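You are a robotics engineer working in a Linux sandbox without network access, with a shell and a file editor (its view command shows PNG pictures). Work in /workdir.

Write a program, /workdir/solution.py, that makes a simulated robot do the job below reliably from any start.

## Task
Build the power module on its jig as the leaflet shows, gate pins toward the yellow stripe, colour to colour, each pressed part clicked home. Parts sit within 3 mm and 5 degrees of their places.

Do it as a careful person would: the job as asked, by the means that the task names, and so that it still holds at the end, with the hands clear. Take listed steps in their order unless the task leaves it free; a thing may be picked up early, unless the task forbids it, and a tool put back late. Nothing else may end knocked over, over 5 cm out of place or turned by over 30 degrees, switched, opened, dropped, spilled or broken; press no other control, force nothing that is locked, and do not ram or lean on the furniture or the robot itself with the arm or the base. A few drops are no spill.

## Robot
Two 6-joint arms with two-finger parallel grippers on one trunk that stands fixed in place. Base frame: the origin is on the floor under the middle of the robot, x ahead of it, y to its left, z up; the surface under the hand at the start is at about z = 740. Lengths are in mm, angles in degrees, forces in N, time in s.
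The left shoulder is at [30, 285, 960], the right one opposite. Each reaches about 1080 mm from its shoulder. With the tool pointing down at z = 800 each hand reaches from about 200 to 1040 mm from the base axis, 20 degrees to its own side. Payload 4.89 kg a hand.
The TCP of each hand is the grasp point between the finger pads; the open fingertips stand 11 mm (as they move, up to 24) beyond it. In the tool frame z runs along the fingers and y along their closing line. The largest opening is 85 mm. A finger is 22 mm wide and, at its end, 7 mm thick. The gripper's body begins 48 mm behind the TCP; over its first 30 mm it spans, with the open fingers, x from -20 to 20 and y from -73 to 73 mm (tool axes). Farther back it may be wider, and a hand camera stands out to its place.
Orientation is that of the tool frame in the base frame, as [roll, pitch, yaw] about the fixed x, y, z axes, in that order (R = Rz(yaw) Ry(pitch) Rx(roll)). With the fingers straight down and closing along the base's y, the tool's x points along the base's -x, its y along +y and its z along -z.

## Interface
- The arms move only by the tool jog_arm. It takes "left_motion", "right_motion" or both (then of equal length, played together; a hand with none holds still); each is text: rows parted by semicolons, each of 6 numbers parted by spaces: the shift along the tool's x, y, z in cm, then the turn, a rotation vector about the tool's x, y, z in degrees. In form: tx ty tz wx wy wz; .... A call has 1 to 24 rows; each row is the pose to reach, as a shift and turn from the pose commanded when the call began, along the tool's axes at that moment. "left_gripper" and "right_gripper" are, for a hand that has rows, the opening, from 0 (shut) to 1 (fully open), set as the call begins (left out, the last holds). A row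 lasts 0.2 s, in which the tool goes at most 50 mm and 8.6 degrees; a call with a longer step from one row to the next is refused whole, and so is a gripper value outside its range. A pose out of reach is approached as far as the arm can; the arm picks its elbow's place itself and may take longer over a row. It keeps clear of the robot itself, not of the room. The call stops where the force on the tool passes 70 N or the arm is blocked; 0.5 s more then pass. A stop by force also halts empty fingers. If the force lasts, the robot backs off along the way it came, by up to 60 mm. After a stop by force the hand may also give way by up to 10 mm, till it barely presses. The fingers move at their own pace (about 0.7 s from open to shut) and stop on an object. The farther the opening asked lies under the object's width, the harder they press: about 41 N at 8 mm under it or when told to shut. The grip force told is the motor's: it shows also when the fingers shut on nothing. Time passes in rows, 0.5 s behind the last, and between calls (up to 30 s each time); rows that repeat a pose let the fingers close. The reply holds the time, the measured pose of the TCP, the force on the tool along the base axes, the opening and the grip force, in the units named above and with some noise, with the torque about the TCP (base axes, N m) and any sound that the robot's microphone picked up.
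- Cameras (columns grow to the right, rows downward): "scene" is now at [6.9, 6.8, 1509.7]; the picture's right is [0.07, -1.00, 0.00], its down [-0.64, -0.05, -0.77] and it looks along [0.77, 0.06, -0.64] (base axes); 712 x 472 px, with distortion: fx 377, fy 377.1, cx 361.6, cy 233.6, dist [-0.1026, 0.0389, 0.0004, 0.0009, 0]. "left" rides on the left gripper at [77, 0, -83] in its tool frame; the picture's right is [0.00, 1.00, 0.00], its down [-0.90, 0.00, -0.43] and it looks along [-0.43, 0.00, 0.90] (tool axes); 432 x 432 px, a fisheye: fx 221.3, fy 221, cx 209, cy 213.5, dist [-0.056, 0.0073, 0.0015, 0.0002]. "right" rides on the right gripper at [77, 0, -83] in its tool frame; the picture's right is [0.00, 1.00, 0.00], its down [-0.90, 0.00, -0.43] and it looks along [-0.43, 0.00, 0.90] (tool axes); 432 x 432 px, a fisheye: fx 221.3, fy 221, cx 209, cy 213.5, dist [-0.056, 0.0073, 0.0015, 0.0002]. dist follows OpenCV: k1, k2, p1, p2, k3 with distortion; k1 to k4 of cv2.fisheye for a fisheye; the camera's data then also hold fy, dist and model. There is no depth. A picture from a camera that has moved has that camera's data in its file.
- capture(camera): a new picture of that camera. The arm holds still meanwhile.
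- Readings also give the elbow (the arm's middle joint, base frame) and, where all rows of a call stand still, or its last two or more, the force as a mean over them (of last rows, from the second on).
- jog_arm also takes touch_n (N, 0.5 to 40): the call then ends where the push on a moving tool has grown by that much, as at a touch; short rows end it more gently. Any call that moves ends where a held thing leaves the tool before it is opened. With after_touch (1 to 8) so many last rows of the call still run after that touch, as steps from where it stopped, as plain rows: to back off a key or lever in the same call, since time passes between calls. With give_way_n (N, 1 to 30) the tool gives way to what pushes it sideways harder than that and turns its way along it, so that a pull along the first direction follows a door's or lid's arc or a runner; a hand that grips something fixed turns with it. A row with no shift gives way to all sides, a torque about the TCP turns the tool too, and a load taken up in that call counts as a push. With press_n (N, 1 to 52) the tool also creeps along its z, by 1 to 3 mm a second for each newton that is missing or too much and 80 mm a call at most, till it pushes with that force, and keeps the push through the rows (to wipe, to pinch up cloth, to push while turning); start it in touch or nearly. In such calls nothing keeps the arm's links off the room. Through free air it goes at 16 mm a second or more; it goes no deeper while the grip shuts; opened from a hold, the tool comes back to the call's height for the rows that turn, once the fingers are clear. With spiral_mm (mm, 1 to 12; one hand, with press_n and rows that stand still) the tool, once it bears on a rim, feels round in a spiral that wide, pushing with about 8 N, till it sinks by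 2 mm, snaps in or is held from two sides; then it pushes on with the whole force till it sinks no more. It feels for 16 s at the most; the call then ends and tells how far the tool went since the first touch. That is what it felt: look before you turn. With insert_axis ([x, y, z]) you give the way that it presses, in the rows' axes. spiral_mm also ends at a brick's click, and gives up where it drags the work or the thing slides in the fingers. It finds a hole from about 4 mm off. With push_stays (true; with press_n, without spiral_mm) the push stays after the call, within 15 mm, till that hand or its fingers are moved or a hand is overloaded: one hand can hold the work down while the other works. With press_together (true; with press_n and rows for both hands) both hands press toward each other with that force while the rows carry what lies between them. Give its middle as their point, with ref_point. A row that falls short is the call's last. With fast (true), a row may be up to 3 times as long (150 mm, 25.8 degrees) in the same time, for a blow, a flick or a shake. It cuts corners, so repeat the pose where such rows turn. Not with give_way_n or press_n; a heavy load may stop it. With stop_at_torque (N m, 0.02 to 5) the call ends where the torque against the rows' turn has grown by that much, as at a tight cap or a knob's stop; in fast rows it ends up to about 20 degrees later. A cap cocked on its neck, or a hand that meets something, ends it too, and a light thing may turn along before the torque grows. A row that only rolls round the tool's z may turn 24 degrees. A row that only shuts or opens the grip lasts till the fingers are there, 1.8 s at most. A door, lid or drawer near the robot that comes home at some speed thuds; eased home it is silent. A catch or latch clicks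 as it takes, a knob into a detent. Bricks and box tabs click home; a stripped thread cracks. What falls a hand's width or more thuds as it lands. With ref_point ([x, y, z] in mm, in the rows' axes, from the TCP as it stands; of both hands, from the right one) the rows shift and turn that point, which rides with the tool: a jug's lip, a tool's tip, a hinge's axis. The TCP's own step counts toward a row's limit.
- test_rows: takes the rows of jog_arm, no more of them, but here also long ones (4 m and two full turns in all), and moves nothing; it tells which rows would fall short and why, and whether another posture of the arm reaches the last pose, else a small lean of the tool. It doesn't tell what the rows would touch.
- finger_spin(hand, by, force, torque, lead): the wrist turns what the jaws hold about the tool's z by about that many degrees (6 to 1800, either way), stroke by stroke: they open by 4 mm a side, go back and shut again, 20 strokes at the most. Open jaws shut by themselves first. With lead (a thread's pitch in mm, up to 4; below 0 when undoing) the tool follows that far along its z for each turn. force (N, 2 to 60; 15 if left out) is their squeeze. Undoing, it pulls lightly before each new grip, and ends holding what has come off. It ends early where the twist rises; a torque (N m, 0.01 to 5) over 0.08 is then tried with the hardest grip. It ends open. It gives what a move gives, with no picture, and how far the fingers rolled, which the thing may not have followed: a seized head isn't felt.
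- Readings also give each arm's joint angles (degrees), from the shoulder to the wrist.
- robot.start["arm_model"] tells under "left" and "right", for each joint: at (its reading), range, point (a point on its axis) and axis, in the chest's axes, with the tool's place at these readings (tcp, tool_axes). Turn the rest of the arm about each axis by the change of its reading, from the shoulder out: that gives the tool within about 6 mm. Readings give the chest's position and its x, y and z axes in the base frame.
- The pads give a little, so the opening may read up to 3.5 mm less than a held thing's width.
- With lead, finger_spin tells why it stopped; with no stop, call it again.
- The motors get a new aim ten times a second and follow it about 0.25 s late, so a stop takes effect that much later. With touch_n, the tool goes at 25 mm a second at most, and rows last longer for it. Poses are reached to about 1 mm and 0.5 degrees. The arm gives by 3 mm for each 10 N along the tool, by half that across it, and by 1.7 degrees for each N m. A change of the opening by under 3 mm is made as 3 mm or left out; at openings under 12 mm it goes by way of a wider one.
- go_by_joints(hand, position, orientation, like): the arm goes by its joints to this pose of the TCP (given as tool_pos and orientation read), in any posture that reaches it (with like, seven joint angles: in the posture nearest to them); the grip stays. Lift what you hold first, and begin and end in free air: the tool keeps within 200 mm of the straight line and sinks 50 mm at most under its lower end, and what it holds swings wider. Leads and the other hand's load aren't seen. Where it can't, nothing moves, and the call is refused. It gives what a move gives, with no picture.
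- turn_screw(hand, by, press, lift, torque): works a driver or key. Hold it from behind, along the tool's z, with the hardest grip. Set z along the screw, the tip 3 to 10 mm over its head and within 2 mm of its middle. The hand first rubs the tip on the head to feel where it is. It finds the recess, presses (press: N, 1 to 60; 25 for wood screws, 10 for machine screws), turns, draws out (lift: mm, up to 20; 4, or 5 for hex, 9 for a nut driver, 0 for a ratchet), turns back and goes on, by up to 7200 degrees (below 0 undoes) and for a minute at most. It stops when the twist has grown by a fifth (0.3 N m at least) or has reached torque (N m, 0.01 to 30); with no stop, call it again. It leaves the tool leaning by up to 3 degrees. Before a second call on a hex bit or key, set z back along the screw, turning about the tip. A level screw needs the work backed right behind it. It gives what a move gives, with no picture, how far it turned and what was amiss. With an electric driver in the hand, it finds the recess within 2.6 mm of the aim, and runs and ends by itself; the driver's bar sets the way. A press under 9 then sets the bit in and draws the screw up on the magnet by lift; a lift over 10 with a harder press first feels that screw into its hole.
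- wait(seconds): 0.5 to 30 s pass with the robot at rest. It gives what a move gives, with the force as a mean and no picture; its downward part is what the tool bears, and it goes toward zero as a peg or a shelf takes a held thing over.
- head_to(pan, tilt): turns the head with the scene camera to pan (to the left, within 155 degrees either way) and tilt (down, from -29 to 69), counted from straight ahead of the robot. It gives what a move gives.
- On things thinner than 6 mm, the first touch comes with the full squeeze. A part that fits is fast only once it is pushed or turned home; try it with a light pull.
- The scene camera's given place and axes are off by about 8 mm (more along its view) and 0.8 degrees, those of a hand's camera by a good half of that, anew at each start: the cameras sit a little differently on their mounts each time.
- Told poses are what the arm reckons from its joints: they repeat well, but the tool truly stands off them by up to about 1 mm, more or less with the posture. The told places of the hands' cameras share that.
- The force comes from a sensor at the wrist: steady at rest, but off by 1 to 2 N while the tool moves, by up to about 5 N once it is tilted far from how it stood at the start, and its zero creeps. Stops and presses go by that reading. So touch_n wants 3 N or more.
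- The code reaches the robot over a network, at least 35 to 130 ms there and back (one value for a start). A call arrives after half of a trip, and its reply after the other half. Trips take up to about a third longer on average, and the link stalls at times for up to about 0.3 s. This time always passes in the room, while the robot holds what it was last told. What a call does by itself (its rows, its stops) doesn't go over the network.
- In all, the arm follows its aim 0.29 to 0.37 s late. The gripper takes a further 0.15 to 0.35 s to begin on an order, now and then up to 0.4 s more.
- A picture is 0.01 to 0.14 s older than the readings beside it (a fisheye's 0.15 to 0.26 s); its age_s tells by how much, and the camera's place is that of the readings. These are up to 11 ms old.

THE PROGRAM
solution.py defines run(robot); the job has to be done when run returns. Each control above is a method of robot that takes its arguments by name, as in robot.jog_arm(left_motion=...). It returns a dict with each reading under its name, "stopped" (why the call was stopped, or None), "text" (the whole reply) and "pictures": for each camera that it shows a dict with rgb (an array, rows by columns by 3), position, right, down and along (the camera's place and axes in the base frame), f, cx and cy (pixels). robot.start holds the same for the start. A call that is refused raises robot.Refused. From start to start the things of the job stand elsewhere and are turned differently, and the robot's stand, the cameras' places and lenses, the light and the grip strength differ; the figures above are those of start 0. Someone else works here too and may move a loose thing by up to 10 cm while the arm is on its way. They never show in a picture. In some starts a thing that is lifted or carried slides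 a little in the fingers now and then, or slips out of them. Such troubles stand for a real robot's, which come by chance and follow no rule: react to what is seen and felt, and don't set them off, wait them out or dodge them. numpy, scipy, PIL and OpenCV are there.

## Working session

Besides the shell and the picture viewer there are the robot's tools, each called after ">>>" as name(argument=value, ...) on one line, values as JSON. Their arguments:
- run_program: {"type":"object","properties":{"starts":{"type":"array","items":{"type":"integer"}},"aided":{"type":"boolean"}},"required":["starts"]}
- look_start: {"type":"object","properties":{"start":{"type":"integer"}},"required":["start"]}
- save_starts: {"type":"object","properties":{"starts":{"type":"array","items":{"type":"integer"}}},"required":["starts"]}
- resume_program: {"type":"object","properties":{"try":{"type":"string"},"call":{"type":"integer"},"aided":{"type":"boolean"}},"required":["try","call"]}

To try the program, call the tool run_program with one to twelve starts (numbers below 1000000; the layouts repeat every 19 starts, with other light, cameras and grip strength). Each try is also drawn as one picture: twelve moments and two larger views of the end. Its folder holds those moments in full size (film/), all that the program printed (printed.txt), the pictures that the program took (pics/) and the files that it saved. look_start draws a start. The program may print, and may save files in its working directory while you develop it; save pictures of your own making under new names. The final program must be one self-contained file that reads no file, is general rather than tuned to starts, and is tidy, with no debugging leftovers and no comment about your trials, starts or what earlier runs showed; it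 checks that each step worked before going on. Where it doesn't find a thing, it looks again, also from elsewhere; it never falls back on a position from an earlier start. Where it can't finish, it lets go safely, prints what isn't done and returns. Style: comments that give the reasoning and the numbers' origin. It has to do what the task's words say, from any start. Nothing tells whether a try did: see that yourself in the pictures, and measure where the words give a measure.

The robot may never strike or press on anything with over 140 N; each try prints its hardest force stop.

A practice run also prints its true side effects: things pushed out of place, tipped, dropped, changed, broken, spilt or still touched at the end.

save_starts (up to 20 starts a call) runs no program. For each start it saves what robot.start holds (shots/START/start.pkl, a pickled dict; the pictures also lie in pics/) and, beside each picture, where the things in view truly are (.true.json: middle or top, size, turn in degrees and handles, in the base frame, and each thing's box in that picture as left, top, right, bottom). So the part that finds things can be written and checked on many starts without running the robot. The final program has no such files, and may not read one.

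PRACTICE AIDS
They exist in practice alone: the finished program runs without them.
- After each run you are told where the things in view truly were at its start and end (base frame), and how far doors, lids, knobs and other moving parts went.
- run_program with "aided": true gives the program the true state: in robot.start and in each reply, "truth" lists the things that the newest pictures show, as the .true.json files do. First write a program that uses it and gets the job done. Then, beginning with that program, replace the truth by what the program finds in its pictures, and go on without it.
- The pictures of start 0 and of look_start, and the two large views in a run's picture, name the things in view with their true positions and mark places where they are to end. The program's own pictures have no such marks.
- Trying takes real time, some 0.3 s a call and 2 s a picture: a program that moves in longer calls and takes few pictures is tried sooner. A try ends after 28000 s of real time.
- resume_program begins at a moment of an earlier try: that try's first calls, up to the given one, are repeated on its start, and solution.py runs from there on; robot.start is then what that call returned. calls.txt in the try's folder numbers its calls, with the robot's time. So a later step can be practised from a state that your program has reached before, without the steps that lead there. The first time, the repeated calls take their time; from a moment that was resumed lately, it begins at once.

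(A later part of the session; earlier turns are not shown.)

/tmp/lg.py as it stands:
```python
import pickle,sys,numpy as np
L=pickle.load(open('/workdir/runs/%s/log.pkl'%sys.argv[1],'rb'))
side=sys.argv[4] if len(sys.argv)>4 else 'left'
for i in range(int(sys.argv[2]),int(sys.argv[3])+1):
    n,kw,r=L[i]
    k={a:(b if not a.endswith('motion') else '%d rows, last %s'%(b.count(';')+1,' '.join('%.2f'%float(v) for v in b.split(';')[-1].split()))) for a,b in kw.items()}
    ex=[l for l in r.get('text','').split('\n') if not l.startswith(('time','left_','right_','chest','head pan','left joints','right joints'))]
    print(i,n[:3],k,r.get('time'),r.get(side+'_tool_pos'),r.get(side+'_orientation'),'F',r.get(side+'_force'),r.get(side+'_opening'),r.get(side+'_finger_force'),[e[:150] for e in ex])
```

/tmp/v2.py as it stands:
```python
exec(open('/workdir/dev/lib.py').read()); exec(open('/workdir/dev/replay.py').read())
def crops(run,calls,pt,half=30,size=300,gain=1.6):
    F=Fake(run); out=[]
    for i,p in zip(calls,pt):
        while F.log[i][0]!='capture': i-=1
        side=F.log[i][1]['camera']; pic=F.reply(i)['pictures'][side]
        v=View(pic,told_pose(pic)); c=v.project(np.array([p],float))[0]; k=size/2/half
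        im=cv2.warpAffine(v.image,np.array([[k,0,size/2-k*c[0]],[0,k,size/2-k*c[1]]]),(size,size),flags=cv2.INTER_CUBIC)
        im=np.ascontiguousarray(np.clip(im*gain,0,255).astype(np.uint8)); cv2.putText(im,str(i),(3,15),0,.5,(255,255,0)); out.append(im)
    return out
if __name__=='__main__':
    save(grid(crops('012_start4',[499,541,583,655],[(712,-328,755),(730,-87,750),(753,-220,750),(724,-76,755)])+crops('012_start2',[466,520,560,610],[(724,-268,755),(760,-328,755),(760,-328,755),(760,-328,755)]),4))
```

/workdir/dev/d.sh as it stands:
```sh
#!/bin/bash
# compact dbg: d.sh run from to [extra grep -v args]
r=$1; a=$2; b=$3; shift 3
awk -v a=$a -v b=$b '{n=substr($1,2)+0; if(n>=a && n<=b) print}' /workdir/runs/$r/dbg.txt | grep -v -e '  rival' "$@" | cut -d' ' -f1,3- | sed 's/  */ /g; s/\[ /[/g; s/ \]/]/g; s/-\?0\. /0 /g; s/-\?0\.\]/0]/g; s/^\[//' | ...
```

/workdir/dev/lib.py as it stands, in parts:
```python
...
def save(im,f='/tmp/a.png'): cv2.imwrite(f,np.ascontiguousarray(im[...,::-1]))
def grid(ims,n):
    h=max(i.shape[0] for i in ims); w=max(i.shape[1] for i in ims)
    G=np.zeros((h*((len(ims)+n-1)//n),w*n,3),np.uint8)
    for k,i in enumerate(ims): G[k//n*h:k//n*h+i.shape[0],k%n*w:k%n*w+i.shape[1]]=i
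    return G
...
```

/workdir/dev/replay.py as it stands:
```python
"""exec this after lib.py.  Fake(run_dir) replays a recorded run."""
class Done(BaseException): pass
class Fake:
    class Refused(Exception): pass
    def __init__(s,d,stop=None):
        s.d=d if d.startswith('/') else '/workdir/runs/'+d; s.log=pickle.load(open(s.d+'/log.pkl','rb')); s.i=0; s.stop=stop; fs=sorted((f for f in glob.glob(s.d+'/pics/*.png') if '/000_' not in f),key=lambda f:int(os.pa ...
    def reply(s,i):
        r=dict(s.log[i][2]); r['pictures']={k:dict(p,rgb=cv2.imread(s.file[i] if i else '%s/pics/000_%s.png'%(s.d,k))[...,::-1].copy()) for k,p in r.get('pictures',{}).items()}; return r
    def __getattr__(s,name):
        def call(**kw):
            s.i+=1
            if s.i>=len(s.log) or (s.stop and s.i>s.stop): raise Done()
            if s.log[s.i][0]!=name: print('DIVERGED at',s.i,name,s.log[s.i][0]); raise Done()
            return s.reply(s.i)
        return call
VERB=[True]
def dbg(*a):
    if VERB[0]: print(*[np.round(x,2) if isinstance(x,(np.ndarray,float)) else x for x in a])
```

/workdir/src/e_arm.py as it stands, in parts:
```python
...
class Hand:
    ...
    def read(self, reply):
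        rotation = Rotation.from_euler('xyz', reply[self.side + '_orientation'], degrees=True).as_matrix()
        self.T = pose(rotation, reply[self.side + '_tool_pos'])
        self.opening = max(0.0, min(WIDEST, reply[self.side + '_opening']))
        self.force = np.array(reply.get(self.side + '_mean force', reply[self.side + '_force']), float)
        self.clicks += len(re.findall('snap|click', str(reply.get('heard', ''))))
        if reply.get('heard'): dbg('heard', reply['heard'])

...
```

View /workdir/runs/013_start2/film.png

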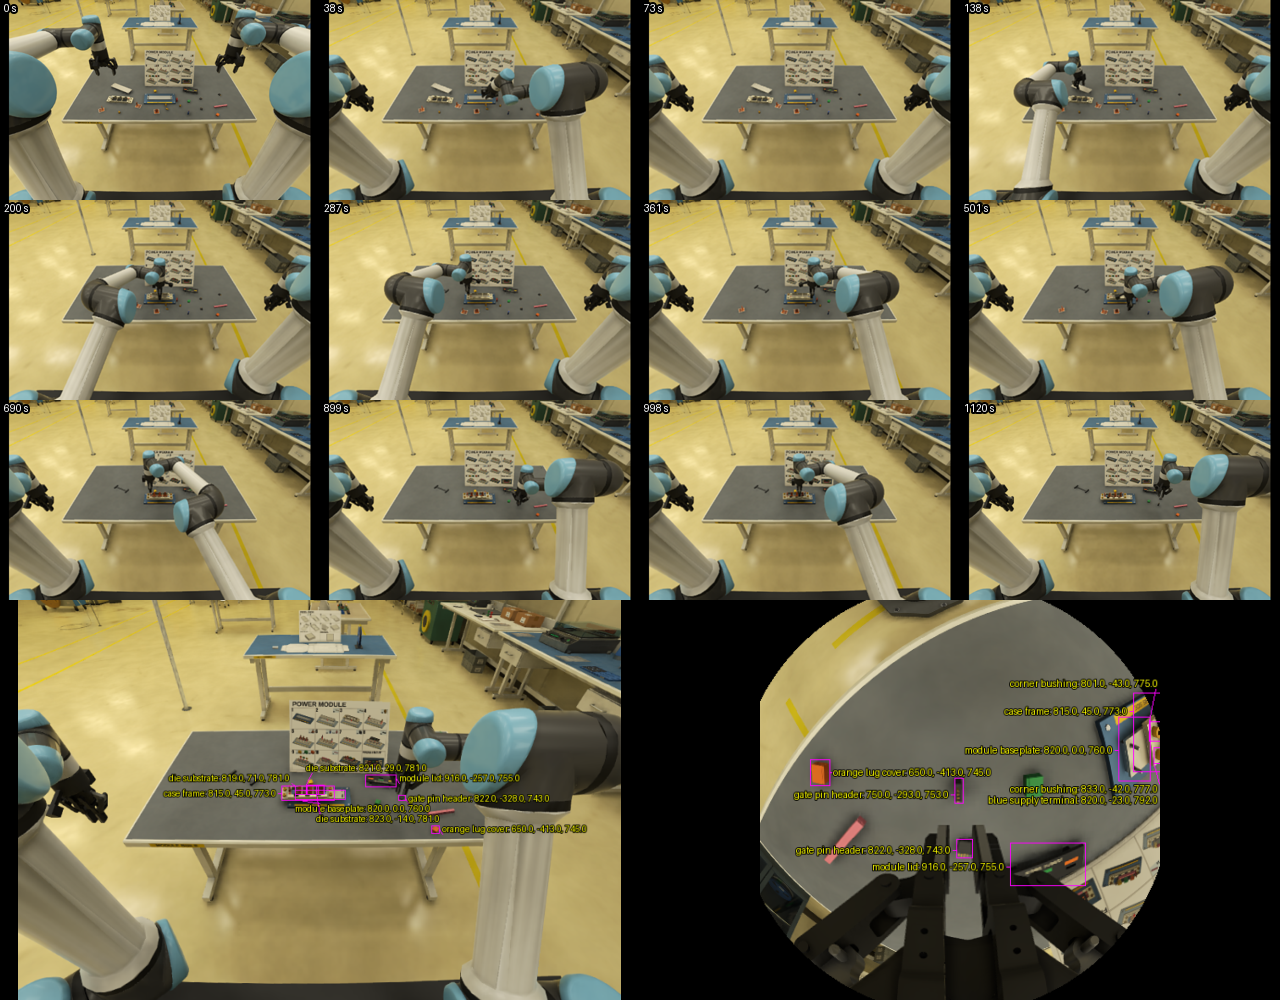

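```bash
cd /workdir; python /tmp/lg.py 013_start2 433 445 right | cut -c1-250;  dev/d.sh 013_start5 480 505 -e plan -e 'at grasp' -e hover -e 'set down' -e stray| cut -c1-110
cat > /tmp/v3.py <<'E'
exec(open('/tmp/v2.py').read().split("if __name__")[0])
save(grid(crops('013_start2',[431,434,436,445],[(797,42,785)]*4,half=110,size=400,gain=1.3),4))
E
python /tmp/v3.py
```

```text
433 jog {'touch_n': 3.5, 'right_motion': '17 rows, last 0.00 0.01 2.28 -0.03 -0.07 0.00'} 773.1 [798.2, 42.7, 813.1] [-179.9, -0.6, -90.0] F [0.0, -0.3, 0.7] 6.8 42.9 ["stopped in row 10 (right hand): the force on the tool changed by as much as was a
434 cap {'camera': 'right'} None None None F None None None ['taken']
435 jog {'press_n': 9, 'spiral_mm': 3, 'right_motion': '3 rows, last 0.00 0.00 0.00 0.00 0.00 0.00'} 775.2 [797.9, 42.1, 804.6] [179.8, -0.6, -90.0] F [-0.1, -0.3, 1.6] 6.8 42.5 ['the right tool went since the first touch: [-0.2, -0.3, -0.8]', 'heard
436 cap {'camera': 'right'} None None None F None None None ['taken']
437 jog {'right_motion': '1 rows, last 0.00 0.00 0.00 0.00 0.00 0.00', 'right_gripper': 0.16470588235294117} 776.6 [797.9, 42.0, 804.6] [179.8, -0.6, -90.1] F [-0.1, -0.1, 1.1] 14.1 0.0 []
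438 jog {'right_motion': '1 rows, last 0.03 0.01 -3.25 -0.00 0.00 0.00'} 777.4 [797.9, 42.0, 836.2] [179.8, -0.6, -90.1] F [0.3, 0.4, 0.2] 14.1 0.1 []
439 jog {'right_motion': '5 rows, last -0.09 -0.01 0.87 -0.00 -0.00 0.04', 'right_gripper': 0.052941176470588235} 779.0 [798.0, 43.0, 828.1] [179.8, -0.6, -90.1] F [0.1, -0.1, 1.1] 4.0 0.0 []
440 jog {'touch_n': 3.5, 'right_motion': '12 rows, last -0.02 -0.01 2.00 0.00 0.00 0.00'} 782.0 [797.8, 43.3, 812.3] [179.8, -0.4, -90.1] F [-2.0, -0.6, 1.6] 1.1 35.4 ["stopped in row 12 (right hand): the force on the tool changed by as much as was a
441 jog {'press_n': 30, 'right_motion': '8 rows, last 0.00 0.00 0.00 0.00 0.00 0.00'} 784.3 [797.9, 43.3, 812.2] [-179.8, -0.5, -90.1] F [-8.2, -4.4, 29.1] 1.1 35.8 []
442 jog {'right_motion': '1 rows, last 0.03 -0.01 -3.00 0.00 -0.00 0.00'} 785.1 [798.7, 42.9, 824.5] [179.8, -0.5, -90.1] F [0.0, 0.1, -1.5] 1.1 35.5 []
443 jog {'right_motion': '1 rows, last 0.01 0.00 -0.95 0.00 0.00 -0.00'} 786.0 [798.2, 42.8, 835.3] [179.8, -0.4, -90.0] F [-0.3, -0.1, -1.6] 1.1 35.4 []
444 jog {'right_motion': '4 rows, last -7.26 2.59 -1.25 0.26 -0.44 -15.07', 'right_gripper': 0.23529411764705882} 787.4 [772.7, 116.0, 847.5] [-179.9, 0.0, -75.1] F [-0.2, -0.1, 1.0] 20.0 0.1 []
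445 cap {'camera': 'right'} None None None F None None None ['taken']
482 tracked 1.0
491 module 0.93 [-0.26 0.33 0] -0.02
493 feel [0.39 -0.11 1.2] F [-0.1 0.2 1.1] o 7.2
499 heard snap
499 press 30 0.92 -0.58 [-6.87 2.55 23.87] 1.2
504 ===== 12 header
```

View /tmp/a.png

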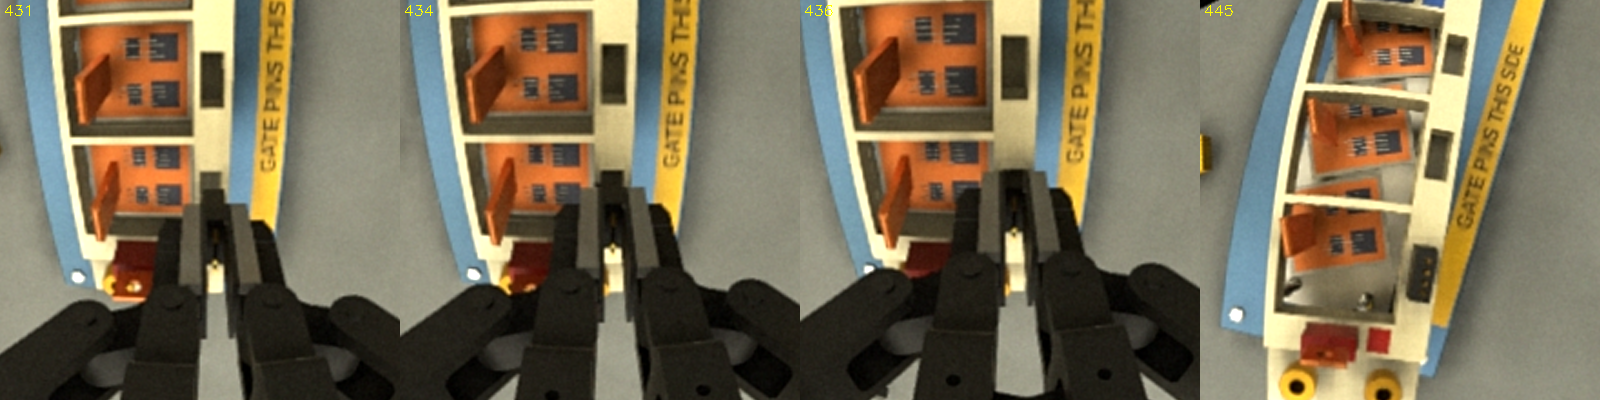

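```bash
cd /workdir; for r in 013_start2 013_start5; do awk '/=====/{k=$5} /hover fit/{printf "%s:%s,%s,%s,%s ", substr(k,1,4),substr($5,1,1),$6,$7,$8}' runs/$r/dbg.txt; echo; done; dev/d.sh 013_start5 139 480 | grep -e PRINT -e heard -e stray -e feel -e spiral | grep -v 'heard snap' | cut -c1-100; grep -h cpu runs/013*/dbg.txt
```

```text
base:T,0.99,1.0,0.75 fram:T,0.99,1.0,0.76 bush:T,0.65,0.69,0.94 bush:T,1.0,1.0,0.82 bush:T,0.67,0.74,0.91 bush:T,0.95,0.89,0.83 bush:T,0.75,0.88,0.81 bush:T,0.89,1.0,0.8 bush:T,0.71,0.74,0.87 bush:T,0.63,0.7,0.94 bush:T,1.0,0.99,0.82 subs:T,0.99,0.98,0.7 subs:T,0.97,0.98,0.64 subs:T,0.84,0.99,0.59 red:T,0.9,0.95,0.78 blue:T,0.95,0.92,0.82 head:T,0.47,0.53,0.82 head:T,0.9,0.85,0.7 head:T,0.66,0.88,0.47 head:T,0.92,0.88,0.68 head:T,0.8,0.78,0.75 head:T,0.77,0.71,0.75 head:T,0.76,0.68,0.7 head:T,0.77,0.82,0.68 head:T,0.84,0.75,0.73 head:T,0.81,0.72,0.72 head:T,0.85,0.78,0.7 head:T,0.79,0.72,0.73 head:T,0.87,0.85,0.71 head:T,0.91,0.85,0.74 
base:T,0.84,0.73,0.6 fram:T,0.6,0.24,0.3 fram:T,0.97,0.96,0.75 bush:T,0.68,0.72,0.94 bush:T,1.0,0.99,0.81 bush:T,0.74,0.82,0.81 bush:T,0.69,0.73,0.95 bush:T,0.98,0.96,0.81 bush:T,0.6,0.75,0.88 bush:T,0.67,0.7,0.93 bush:T,0.99,1.0,0.83 bush:T,0.65,0.72,0.9 bush:T,0.72,0.79,0.77 bush:T,0.96,0.95,0.8 subs:T,0.99,0.98,0.68 subs:T,0.98,0.99,0.65 subs:T,0.8,0.98,0.61 red:T,0.87,0.8,0.88 blue:T,0.91,0.92,0.85 head:T,0.49,0.51,0.81 head:T,0.93,0.9,0.7 head:T,0.99,0.99,0.75 head:T,0.65,0.87,0.44 head:T,0.91,0.89,0.68 head:T,0.89,0.9,0.67 head:T,0.91,0.92,0.68 head:T,0.94,0.9,0.67 head:T,0.84,0.78,0.68 head:T,0.93,0.88,0.71 head:T,0.84,0.9,0.71 head:T,0.91,0.87,0.7 head:T,0.86,0.93,0.68 head:T,0.92,0.86,0.71 head:T,0.9,0.85,0.68 
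168 feel [-0.05 -0.21 10.6] F [-0.1 1. 0.6] o 13.2
170 spiral [-2.3, 0.7, -0.5] | stopped in row 3 (left hand): it sank and bears again, or is held fro
187 PRINT the bushing slipped out of the fingers
191 stray 880.42 65.12 11.31 6.79
218 feel [-0.13 0.23 6.8] F [-0.1 -0.3 0.2] o 14.1
220 spiral [-1.6, -0.2, 0.1] | stopped in row 3 (left hand): it sank and bears again, or is held fro
272 feel [-0.1 0.3 1.61] F [0 -0.1 -0.4] o 13.5
300 stray 835.91 -248.44 10.35 41.12
316 stray 857.24 -217.93 26.57 6.45
316 stray 836.2 -246.75 11.52 46.77
327 feel [-0.36 -0.3 1.59] F [-0.1 0.3 1.1] o 14.1
350 feel [0.32 0.03 -0.4] F [-0.3 -0.2 0.3] o 2.7
372 feel [0.19 0.09 -0.1] F [-0.7 -0.1 0.3] o 2.7
394 feel [-0.22 0.18 0.12] F [-0.5 0.1 0.6] o 2.7
417 feel [-0.18 -0.05 1.4] F [-0.1 0.5 0.6] o 18.0
440 feel [0.12 -0.09 9.2] F [-0.3 0.4 -0.3] o 18.0
442 spiral [0.1, 0.2, -8.9] | heard: snap | stopped in row 3 (left hand): it sank and bears again, o
475 PRINT the header slipped out of the fingers
480 stray 860.32 -222.98 9.04 36.15
[638 1120s] cpu 72.42
[698 1284s] cpu 74.06
```

```bash
cd /workdir && ls && wc -l src/*.py dev/*.py && cat dev/build.sh && cat src/a_head.py src/b_parts.py
```

```text
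dev
pics
runs
shots
solution.py
src
start0
    86 src/a_head.py
   202 src/b_parts.py
   364 src/c_vision.py
    53 src/d_room.py
   209 src/e_arm.py
    62 src/f_calibration.py
   150 src/g_scene.py
   184 src/h_plan.py
   277 src/i_job.py
    50 dev/arm0.py
    25 dev/ba.py
    60 dev/base.py
    28 dev/ex1.py
    28 dev/ex2.py
    23 dev/ex3.py
    25 dev/ex4.py
    24 dev/kin.py
    27 dev/lib.py
    35 dev/m1.py
    15 dev/m2.py
    14 dev/m3.py
    16 dev/meas.py
    33 dev/recorder.py
    18 dev/replay.py
    15 dev/snap.py
    13 dev/sv.py
    16 dev/tools.py
  2052 total
#!/bin/bash
# usage: dev/build.sh [main.py]  -> solution.py (with recorder, unless main is "final")
cd /workdir
python - "$@" <<'P'
import sys,glob
parts=[open(f).read().rstrip('\n') for f in sorted(glob.glob('src/*.py'))]
if sys.argv[1:]!=['final']:
    parts+=[open(f).read().rstrip('\n') for f in sys.argv[1:]]+[open('dev/recorder.py').read().rstrip('\n')]
open('solution.py','w').write('\n\n\n'.join(parts)+'\n')
P
python -c "compile(open('/workdir/solution.py').read(),'s','exec')" && wc -l solution.py
"""Build the power module on its jig.

The hand cameras are calibrated on the jig and on their own fingertips.  Every part is found by matching a
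small solid model to the pictures.  A part that lies on its side, or that the inserting hand cannot take
as it is, is first set down upright on a free spot of the bench.  Each part is then looked at in the hand,
put in under force control, pressed till it clicks, and checked in a picture.

Lengths are in mm, angles in degrees, forces in N.  A pose is a 4 x 4 matrix.
"""
import functools
import itertools
import math
import re

import cv2
import numpy as np
from scipy.optimize import least_squares
from scipy.spatial.transform import Rotation

BENCH_Z = 740.0                 # height of the bench top, from the robot's data
X, Y, Z = np.eye(3)


class Setback(Exception):
    """A step did not go as planned; the caller looks again and plans anew."""


# ---------------------------------------------------------------------------------------------- poses

def unit(v):
    return v / np.maximum(np.linalg.norm(v, axis=-1, keepdims=True), 1e-12)


def pose(rotation=np.eye(3), position=(0, 0, 0)):
    result = np.eye(4)
    result[:3, :3], result[:3, 3] = rotation, position
    return result


def shift(x, y, z):
    return pose(position=(x, y, z))


def turn(axis, degrees=1.0):
    """The pose that turns about `axis` by its length times `degrees`."""
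    return pose(cv2.Rodrigues(np.radians(degrees) * np.asarray(axis, float))[0])


def inverse(T):
    return pose(T[:3, :3].T, -T[:3, :3].T @ T[:3, 3])


def apply(T, points):
    return points @ T[:3, :3].T + T[:3, 3]


def rotation_vector(T):
    return Rotation.from_matrix(T[:3, :3]).as_rotvec(degrees=True)


def angle_between(A, B):
    return math.degrees(math.acos(np.clip((np.sum(A[:3, :3] * B[:3, :3]) - 1) / 2, -1, 1)))


def distance(A, B):
    return float(np.linalg.norm(A[:3, 3] - B[:3, 3]))


def nudged(T, change, pivot):
    """T shifted by change[:3] and turned by the rotation vector change[3:] about the point `pivot`."""
    return shift(*(pivot + change[:3])) @ turn(change[3:]) @ shift(*-pivot) @ T


def raised(T, height):
    return shift(0, 0, height) @ T


def lean_of(T):
    """Angle between the vertical and the z line of a pose."""
    return math.degrees(math.acos(min(1.0, abs(T[2, 2]))))


def heading_of(T):
    """The direction on the bench of a pose's x, or of its z if the x stands upright."""
    line = T[:3, 0] if abs(T[2, 0]) < 0.7 else T[:3, 2]
    return math.degrees(math.atan2(line[1], line[0]))
# ---------------------------------------------------------------------------------------------- parts

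# Colours as multiples of the bench's grey in the same picture, which cancels the light and the colour cast.
COLOURS = {name: np.array(rgb, np.float32) for name, rgb in {
    'bench': (1.0, 1.0, 1.0), 'black': (.55, .54, .55), 'hole': (.25, .25, .24), 'well': (.62, .60, .50),
    'cream': (1.95, 1.92, 1.62), 'silver': (1.85, 1.85, 1.85), 'jig': (.76, 1.07, 1.42),
    'yellow': (2.05, 1.70, .45), 'brass': (1.70, 1.30, .40), 'copper': (1.85, 1.02, .52),
    'orange': (2.10, 1.10, .45), 'green': (.58, 1.35, .68), 'red': (1.55, .45, .45), 'blue': (.48, .80, 1.65),
    'pink': (2.05, 1.27, 1.40), 'pad': (.55, .52, .48), 'finger': (.27, .26, .24), 'rust': (.95, .48, .22),
}.items()}


class Solid:
    """A convex prism along z.  A `mark` is only seen (a hole, a label); anything else is also in the way."""

    def __init__(self, outline, z0, z1, colour, mark=False):
        outline = np.array(outline, float)
        count = len(outline)
        self.colour, self.mark = colour, mark
        self.corners = np.array([(*xy, z) for z in (z0, z1) for xy in outline])
        sides = unit(np.cross(np.roll(self.corners[:count], -1, 0) - self.corners[:count], Z))
        self.normals = np.vstack([sides, Z, -Z])
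        self.offsets = np.r_[np.sum(sides * self.corners[:count], 1), z1, -z0]
        self.low, self.high = self.corners.min(0), self.corners.max(0)
        self.edges = []             # (one end, other end, normals of the two faces, seen only as an outline)
        for i in range(count):
            j = (i + 1) % count
            self.edges.append((self.corners[count + i], self.corners[count + j], sides[i], Z, False))
            if z1 - z0 > 0.5:
                self.edges.append((self.corners[i], self.corners[j], sides[i], -Z, False))
                self.edges.append((self.corners[j], self.corners[count + j], sides[i], sides[j], count > 4))


def box(x, y, width, depth, z0, z1, colour, mark=False):
    return Solid([(x + i * width / 2, y + j * depth / 2) for i, j in ((-1, -1), (1, -1), (1, 1), (-1, 1))],
                 z0, z1, colour, mark)


def rod(x, y, diameter, z0, z1, colour, mark=False):
    angles = np.radians(np.arange(0, 360, 22.5))
    return Solid(np.c_[x + diameter / 2 * np.cos(angles), y + diameter / 2 * np.sin(angles)], z0, z1, colour, mark)


def patch(x, y, width, depth, z, colour):
    return box(x, y, width, depth, z - 0.05, z + 0.05, colour, mark=True)


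def spot(x, y, diameter, z, colour):
    return rod(x, y, diameter, z - 0.05, z + 0.05, colour, mark=True)


class Shape:
    """A set of solids, with points along their edges for fitting it to pictures."""

    def __init__(self, solids, spacing=2.5):
        self.solids = solids
        self.corners = np.vstack([s.corners for s in solids])
        self.low, self.high = self.corners.min(0).round(1), self.corners.max(0).round(1)
        self.middle = (self.low + self.high) / 2
        self.radius = float(np.linalg.norm(self.high - self.middle))
        rows = []
        for solid in solids:
            for a, b, normal_1, normal_2, outline in solid.edges:
                count = max(1, round(np.linalg.norm(b - a) / spacing))
                rows += [(a + (b - a) * (i + 1) / (count + 1), unit(b - a), normal_1, normal_2, outline)
                         for i in range(count)]
        self.points, self.tangents, self.normals_1, self.normals_2, self.outline = map(np.array, zip(*rows))


class Grip:
    """Two opposite faces of a box: `axis` (0, 1 or 2) is the closing line, `low` and `high` are its corners.

    `offsets` are the places along the faces that the pads may take, `spin` turns the box about the part's z.
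    A grip that is only `for_carrying` holds the part well enough to move it, but not to press it home.
    """

    def __init__(self, axis, low, high, offsets=range(-14, 15, 2), spin=0, for_carrying=False):
        low, high, R = np.array(low, float), np.array(high, float), turn(Z, spin)[:3, :3]
        self.line, self.middle, self.width = R[:, axis], R @ (low + high) / 2, high[axis] - low[axis]
        self.offsets, self.for_carrying = np.array(offsets, float), for_carrying
        spans = [np.arange(a + 0.5, b) - (a + b) / 2 if i != axis else [0] for i, (a, b) in enumerate(zip(low, high))]
        self.face = np.array(list(itertools.product(*spans))) @ R.T         # a point for each square millimetre


# The ways a part can rest, as the turn from upright.
UPRIGHT, ON_FRONT, ON_END, UPSIDE_DOWN = np.eye(4), turn(X, 90), turn(Y, 90), turn(X, 180)
ANY_REST = (ON_FRONT, UPRIGHT, ON_END, UPSIDE_DOWN)


class Kind(Shape):
    """A kind of part, modelled as it stands in the module: origin under its middle, x along the module."""

    def __init__(self, name, solids, colour, count=1, grips=(), rests=(UPRIGHT,), turns=(0,), risers=(0,),
                 spacing=2.5, shades=()):
        super().__init__(solids, spacing)
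        self.name, self.count, self.grips = name, count, grips
        self.large = self.radius > 50
        self.colour = colour        # the colour by which it is spotted
        self.rests = rests          # how it may be found lying
        self.turns = turns          # turns about its z that leave it the same
        self.shades = shades        # (normal, dark points, light points) that tell its top from its bottom
        self.risers = risers        # heights above the bench at which it may be found

    def resting(self, rest, x, y, yaw, height=0.0):
        """The pose of the part at rest with its middle over (x, y)."""
        middle = apply(rest, self.middle)
        lowest = min(apply(rest, s.corners)[:, 2].min() for s in self.solids if not s.mark)
        return shift(x, y, BENCH_Z + height) @ turn(Z, yaw) @ shift(-middle[0], -middle[1], -lowest) @ rest


def cap_shades(width, depth, height, seam):
    """A cap is hollow below, and has a dark seam round it near its top."""
    shades = [(-Z, [(x, 0, 0) for x in np.linspace(-5, 5, 9)], [(x, depth / 2 - 1.5, 0) for x in np.linspace(-5, 5, 9)])]
    for normal, along, half, span in ((Y, X, depth / 2, width / 2), (X, Y, width / 2, depth / 2)):
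        for side in (-1, 1):
            line = side * half * normal + np.outer(np.linspace(2 - span, span - 2, 15), along)
            shades.append((side * normal, line + seam * Z, np.vstack([line + (seam + d) * Z for d in (-1.4, 1.4)])))
    return shades


# All sizes below are measured in calibrated close-ups of the parts.
PITCH = 42.2                                                    # between the three bays
BAYS = (-PITCH, 0.0, PITCH)
POSTS = [(x, y) for x in (-88.0, 88.0) for y in (16.0, -16.0)]  # the jig's four pins
BAY_Y, HEADER_Y, TERMINAL_X, LUG_Y, LID_Y = 4.7, -22.9, 68.6, 10.2, 6.2
BED_Z, FRAME_Z, FLOOR_Z, FRAME_TOP, LID_TOP = 18.0, 21.0, 23.0, 39.0, 45.0     # heights over the bench
COVER_COLOURS = ('orange', 'green', 'yellow')                   # the lid's patches from left to right
HALF_TURN, ANY_TURN = (0, 180), (0, 90, 180, 270)

JIG = Kind('jig', [box(0, 0, 242, 110.2, 0, 10, 'jig'), box(0, 0, 193.6, 41.7, 10, BED_Z, 'silver'),
                   patch(0, -47.9, 190, 12.4, 10.2, 'yellow')]
           + [rod(x, y, 5, BED_Z, 40, 'well') for x, y in POSTS], 'jig', spacing=8)
BASEPLATE = Kind('baseplate', [box(0, 0, 194, 52, 0, 5, 'silver')] + [spot(x, y, 6, 5, 'hole') for x, y in POSTS],
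                 'silver', grips=[Grip(1, (-97, -26, 0), (97, 26, 5), (0, -10, 10, -20, 20))],
                 turns=HALF_TURN, risers=(12, 0), spacing=6)
FRAME = Kind('frame', [box(0, 0, 150, 59, 0, 18, 'cream'), box(0, 0, 201, 59, 0, 10, 'cream')]
             + [patch(x, BAY_Y, 39, 43, 18, 'well') for x in BAYS]
             + [patch(x, HEADER_Y, 18.8, 7.8, 18, 'well') for x in BAYS]
             + [patch(x, BAY_Y, 8.8, 18.8, 18, 'well') for x in (-TERMINAL_X, TERMINAL_X)]
             + [patch(-TERMINAL_X, -11.8, 9, 8, 18, 'red'), patch(TERMINAL_X, -11.8, 9, 8, 18, 'blue')]
             + [spot(x, y, 10.6, 10, 'hole') for x, y in POSTS],
             'cream', grips=[Grip(1, (-75, -29.5, 0), (75, 29.5, 18), (0, -20, 20))], spacing=6)
BUSHING = Kind('bushing', [rod(0, 0, 9.8, 0, 8, 'brass'), rod(0, 0, 13.8, 8, 18, 'brass'), spot(0, 0, 6, 18, 'hole')],
               'brass', count=4, grips=[Grip(0, (-6.9, -2, 8), (6.9, 2, 18), spin=spin) for spin in (0, 45, 90, 135)]
               + [Grip(2, (-4, -4, 0), (4, 4, 18), for_carrying=True)],
               rests=(ON_FRONT, UPRIGHT, UPSIDE_DOWN), turns=ANY_TURN, spacing=1.5)
SUBSTRATE = Kind('substrate', [box(0, 0, 38, 42, 0, 1.5, 'silver'), patch(0, 0, 34.6, 38.6, 1.6, 'copper'),
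                               box(0, LUG_Y, 14, 2.5, 1.5, 37, 'copper')]
                 + [patch(x, y, w, d, 1.8, 'black') for x in (-8.5, 8.5) for y, w, d in ((-11, 10, 10), (0, 8, 5))],
                 'copper', count=3, spacing=3,
                 grips=[Grip(axis, (-7, LUG_Y - 1.25, 12), (7, LUG_Y + 1.25, 37), for_carrying=axis == 0) for axis in (1, 0)])
TERMINALS = [Kind(colour + ' terminal', [box(0, 0, 8, 18, 0, 24, colour), box(0, 0, 2, 14, 24, 38, 'copper')],
                  colour, grips=[Grip(axis, (-4, -9, 0), (4, 9, 24)) for axis in (0, 1)],
                  rests=(UPRIGHT, ON_END, ON_FRONT), turns=HALF_TURN, spacing=2)
             for colour in ('red', 'blue')]
HEADER = Kind('header', [box(0, 0, 18, 7, 0, 19, 'black')]
              + [box(x, 0, 1.6, 1.6, 19, 26, 'brass') for x in (-5.0, -1.67, 1.67, 5.0)],
              'black', count=3, grips=[Grip(axis, (-9, -3.5, 0), (9, 3.5, 19)) for axis in (0, 1)]
              + [Grip(2, (-6, -3.5, 0), (6, 3.5, 26), for_carrying=True)],
              rests=(ON_FRONT, UPRIGHT, ON_END), turns=HALF_TURN, spacing=2)
LID = Kind('lid', [box(0, 0, 125.4, 47, 0, 6, 'black')]
           + [patch(x, 8.7, 16.8, 5.4, 6, 'hole') for x in BAYS]
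           + [patch(x, -3.9, 22.4, 7.5, 6, colour) for x, colour in zip(BAYS, COVER_COLOURS)],
           'black', grips=[Grip(1, (-62, -23.5, 0), (62, 23.5, 6), (-PITCH / 2, PITCH / 2))], risers=(12, 0),
           spacing=4)
COVERS = [Kind(colour + ' cover', [box(0, 0, 22, 11, 0, 19, colour)], colour,
               grips=[Grip(axis, (-11, -5.5, 0), (11, 5.5, 19), for_carrying=axis == 2) for axis in (0, 1, 2)],
               rests=ANY_REST, turns=HALF_TURN, spacing=2, shades=cap_shades(22, 11, 19, 16.3))
          for colour in COVER_COLOURS]
BAR = Kind('shorting bar', [box(0, 0, 109, 11, 0, 12, 'pink')], 'pink',
           grips=[Grip(1, (-54, -5.5, 0), (54, 5.5, 12), (0, -PITCH / 2, PITCH / 2))], turns=HALF_TURN, spacing=4)
KINDS = [FRAME, BASEPLATE, LID, BAR, SUBSTRATE, *COVERS, *TERMINALS, BUSHING, HEADER]     # the plainest to see first


class Body:
    """A shape somewhere in the room."""

    def __init__(self, shape, T):
        self.shape, self.T = shape, T

    @property
    def middle(self):
        return apply(self.T, self.shape.middle)


def fingertip(opening):
    """How far the fingertips stand beyond the TCP: each swings on a 57 mm link, from 11 (open) to 24.2."""
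    return 24.2 - 57.15 + math.sqrt(57.15 ** 2 - (opening / 2 - 6) ** 2)


@functools.lru_cache(maxsize=None)
def hand_shapes(opening):
    """What a hand's camera sees of its own hand: the two pads, and generous boxes that hide the rest."""
    tip, half = fingertip(opening), opening / 2
    pads, rest = [], [box(0, 0, 50, 180, -90, -44, None)]
    for side in (-1, 1):
        pads.append(box(0, side * (half + 3.2), 22, 6.4, tip - 38, tip - 3.7, 'finger'))
        rest.append(box(0, side * (half + 10.5), 24, 8, tip - 38, tip - 10, None))
        rest.append(box(0, side * (half + 17), 42, 42, -60, tip - 32, None))
    return Shape(pads), Shape(rest, spacing=100)
```

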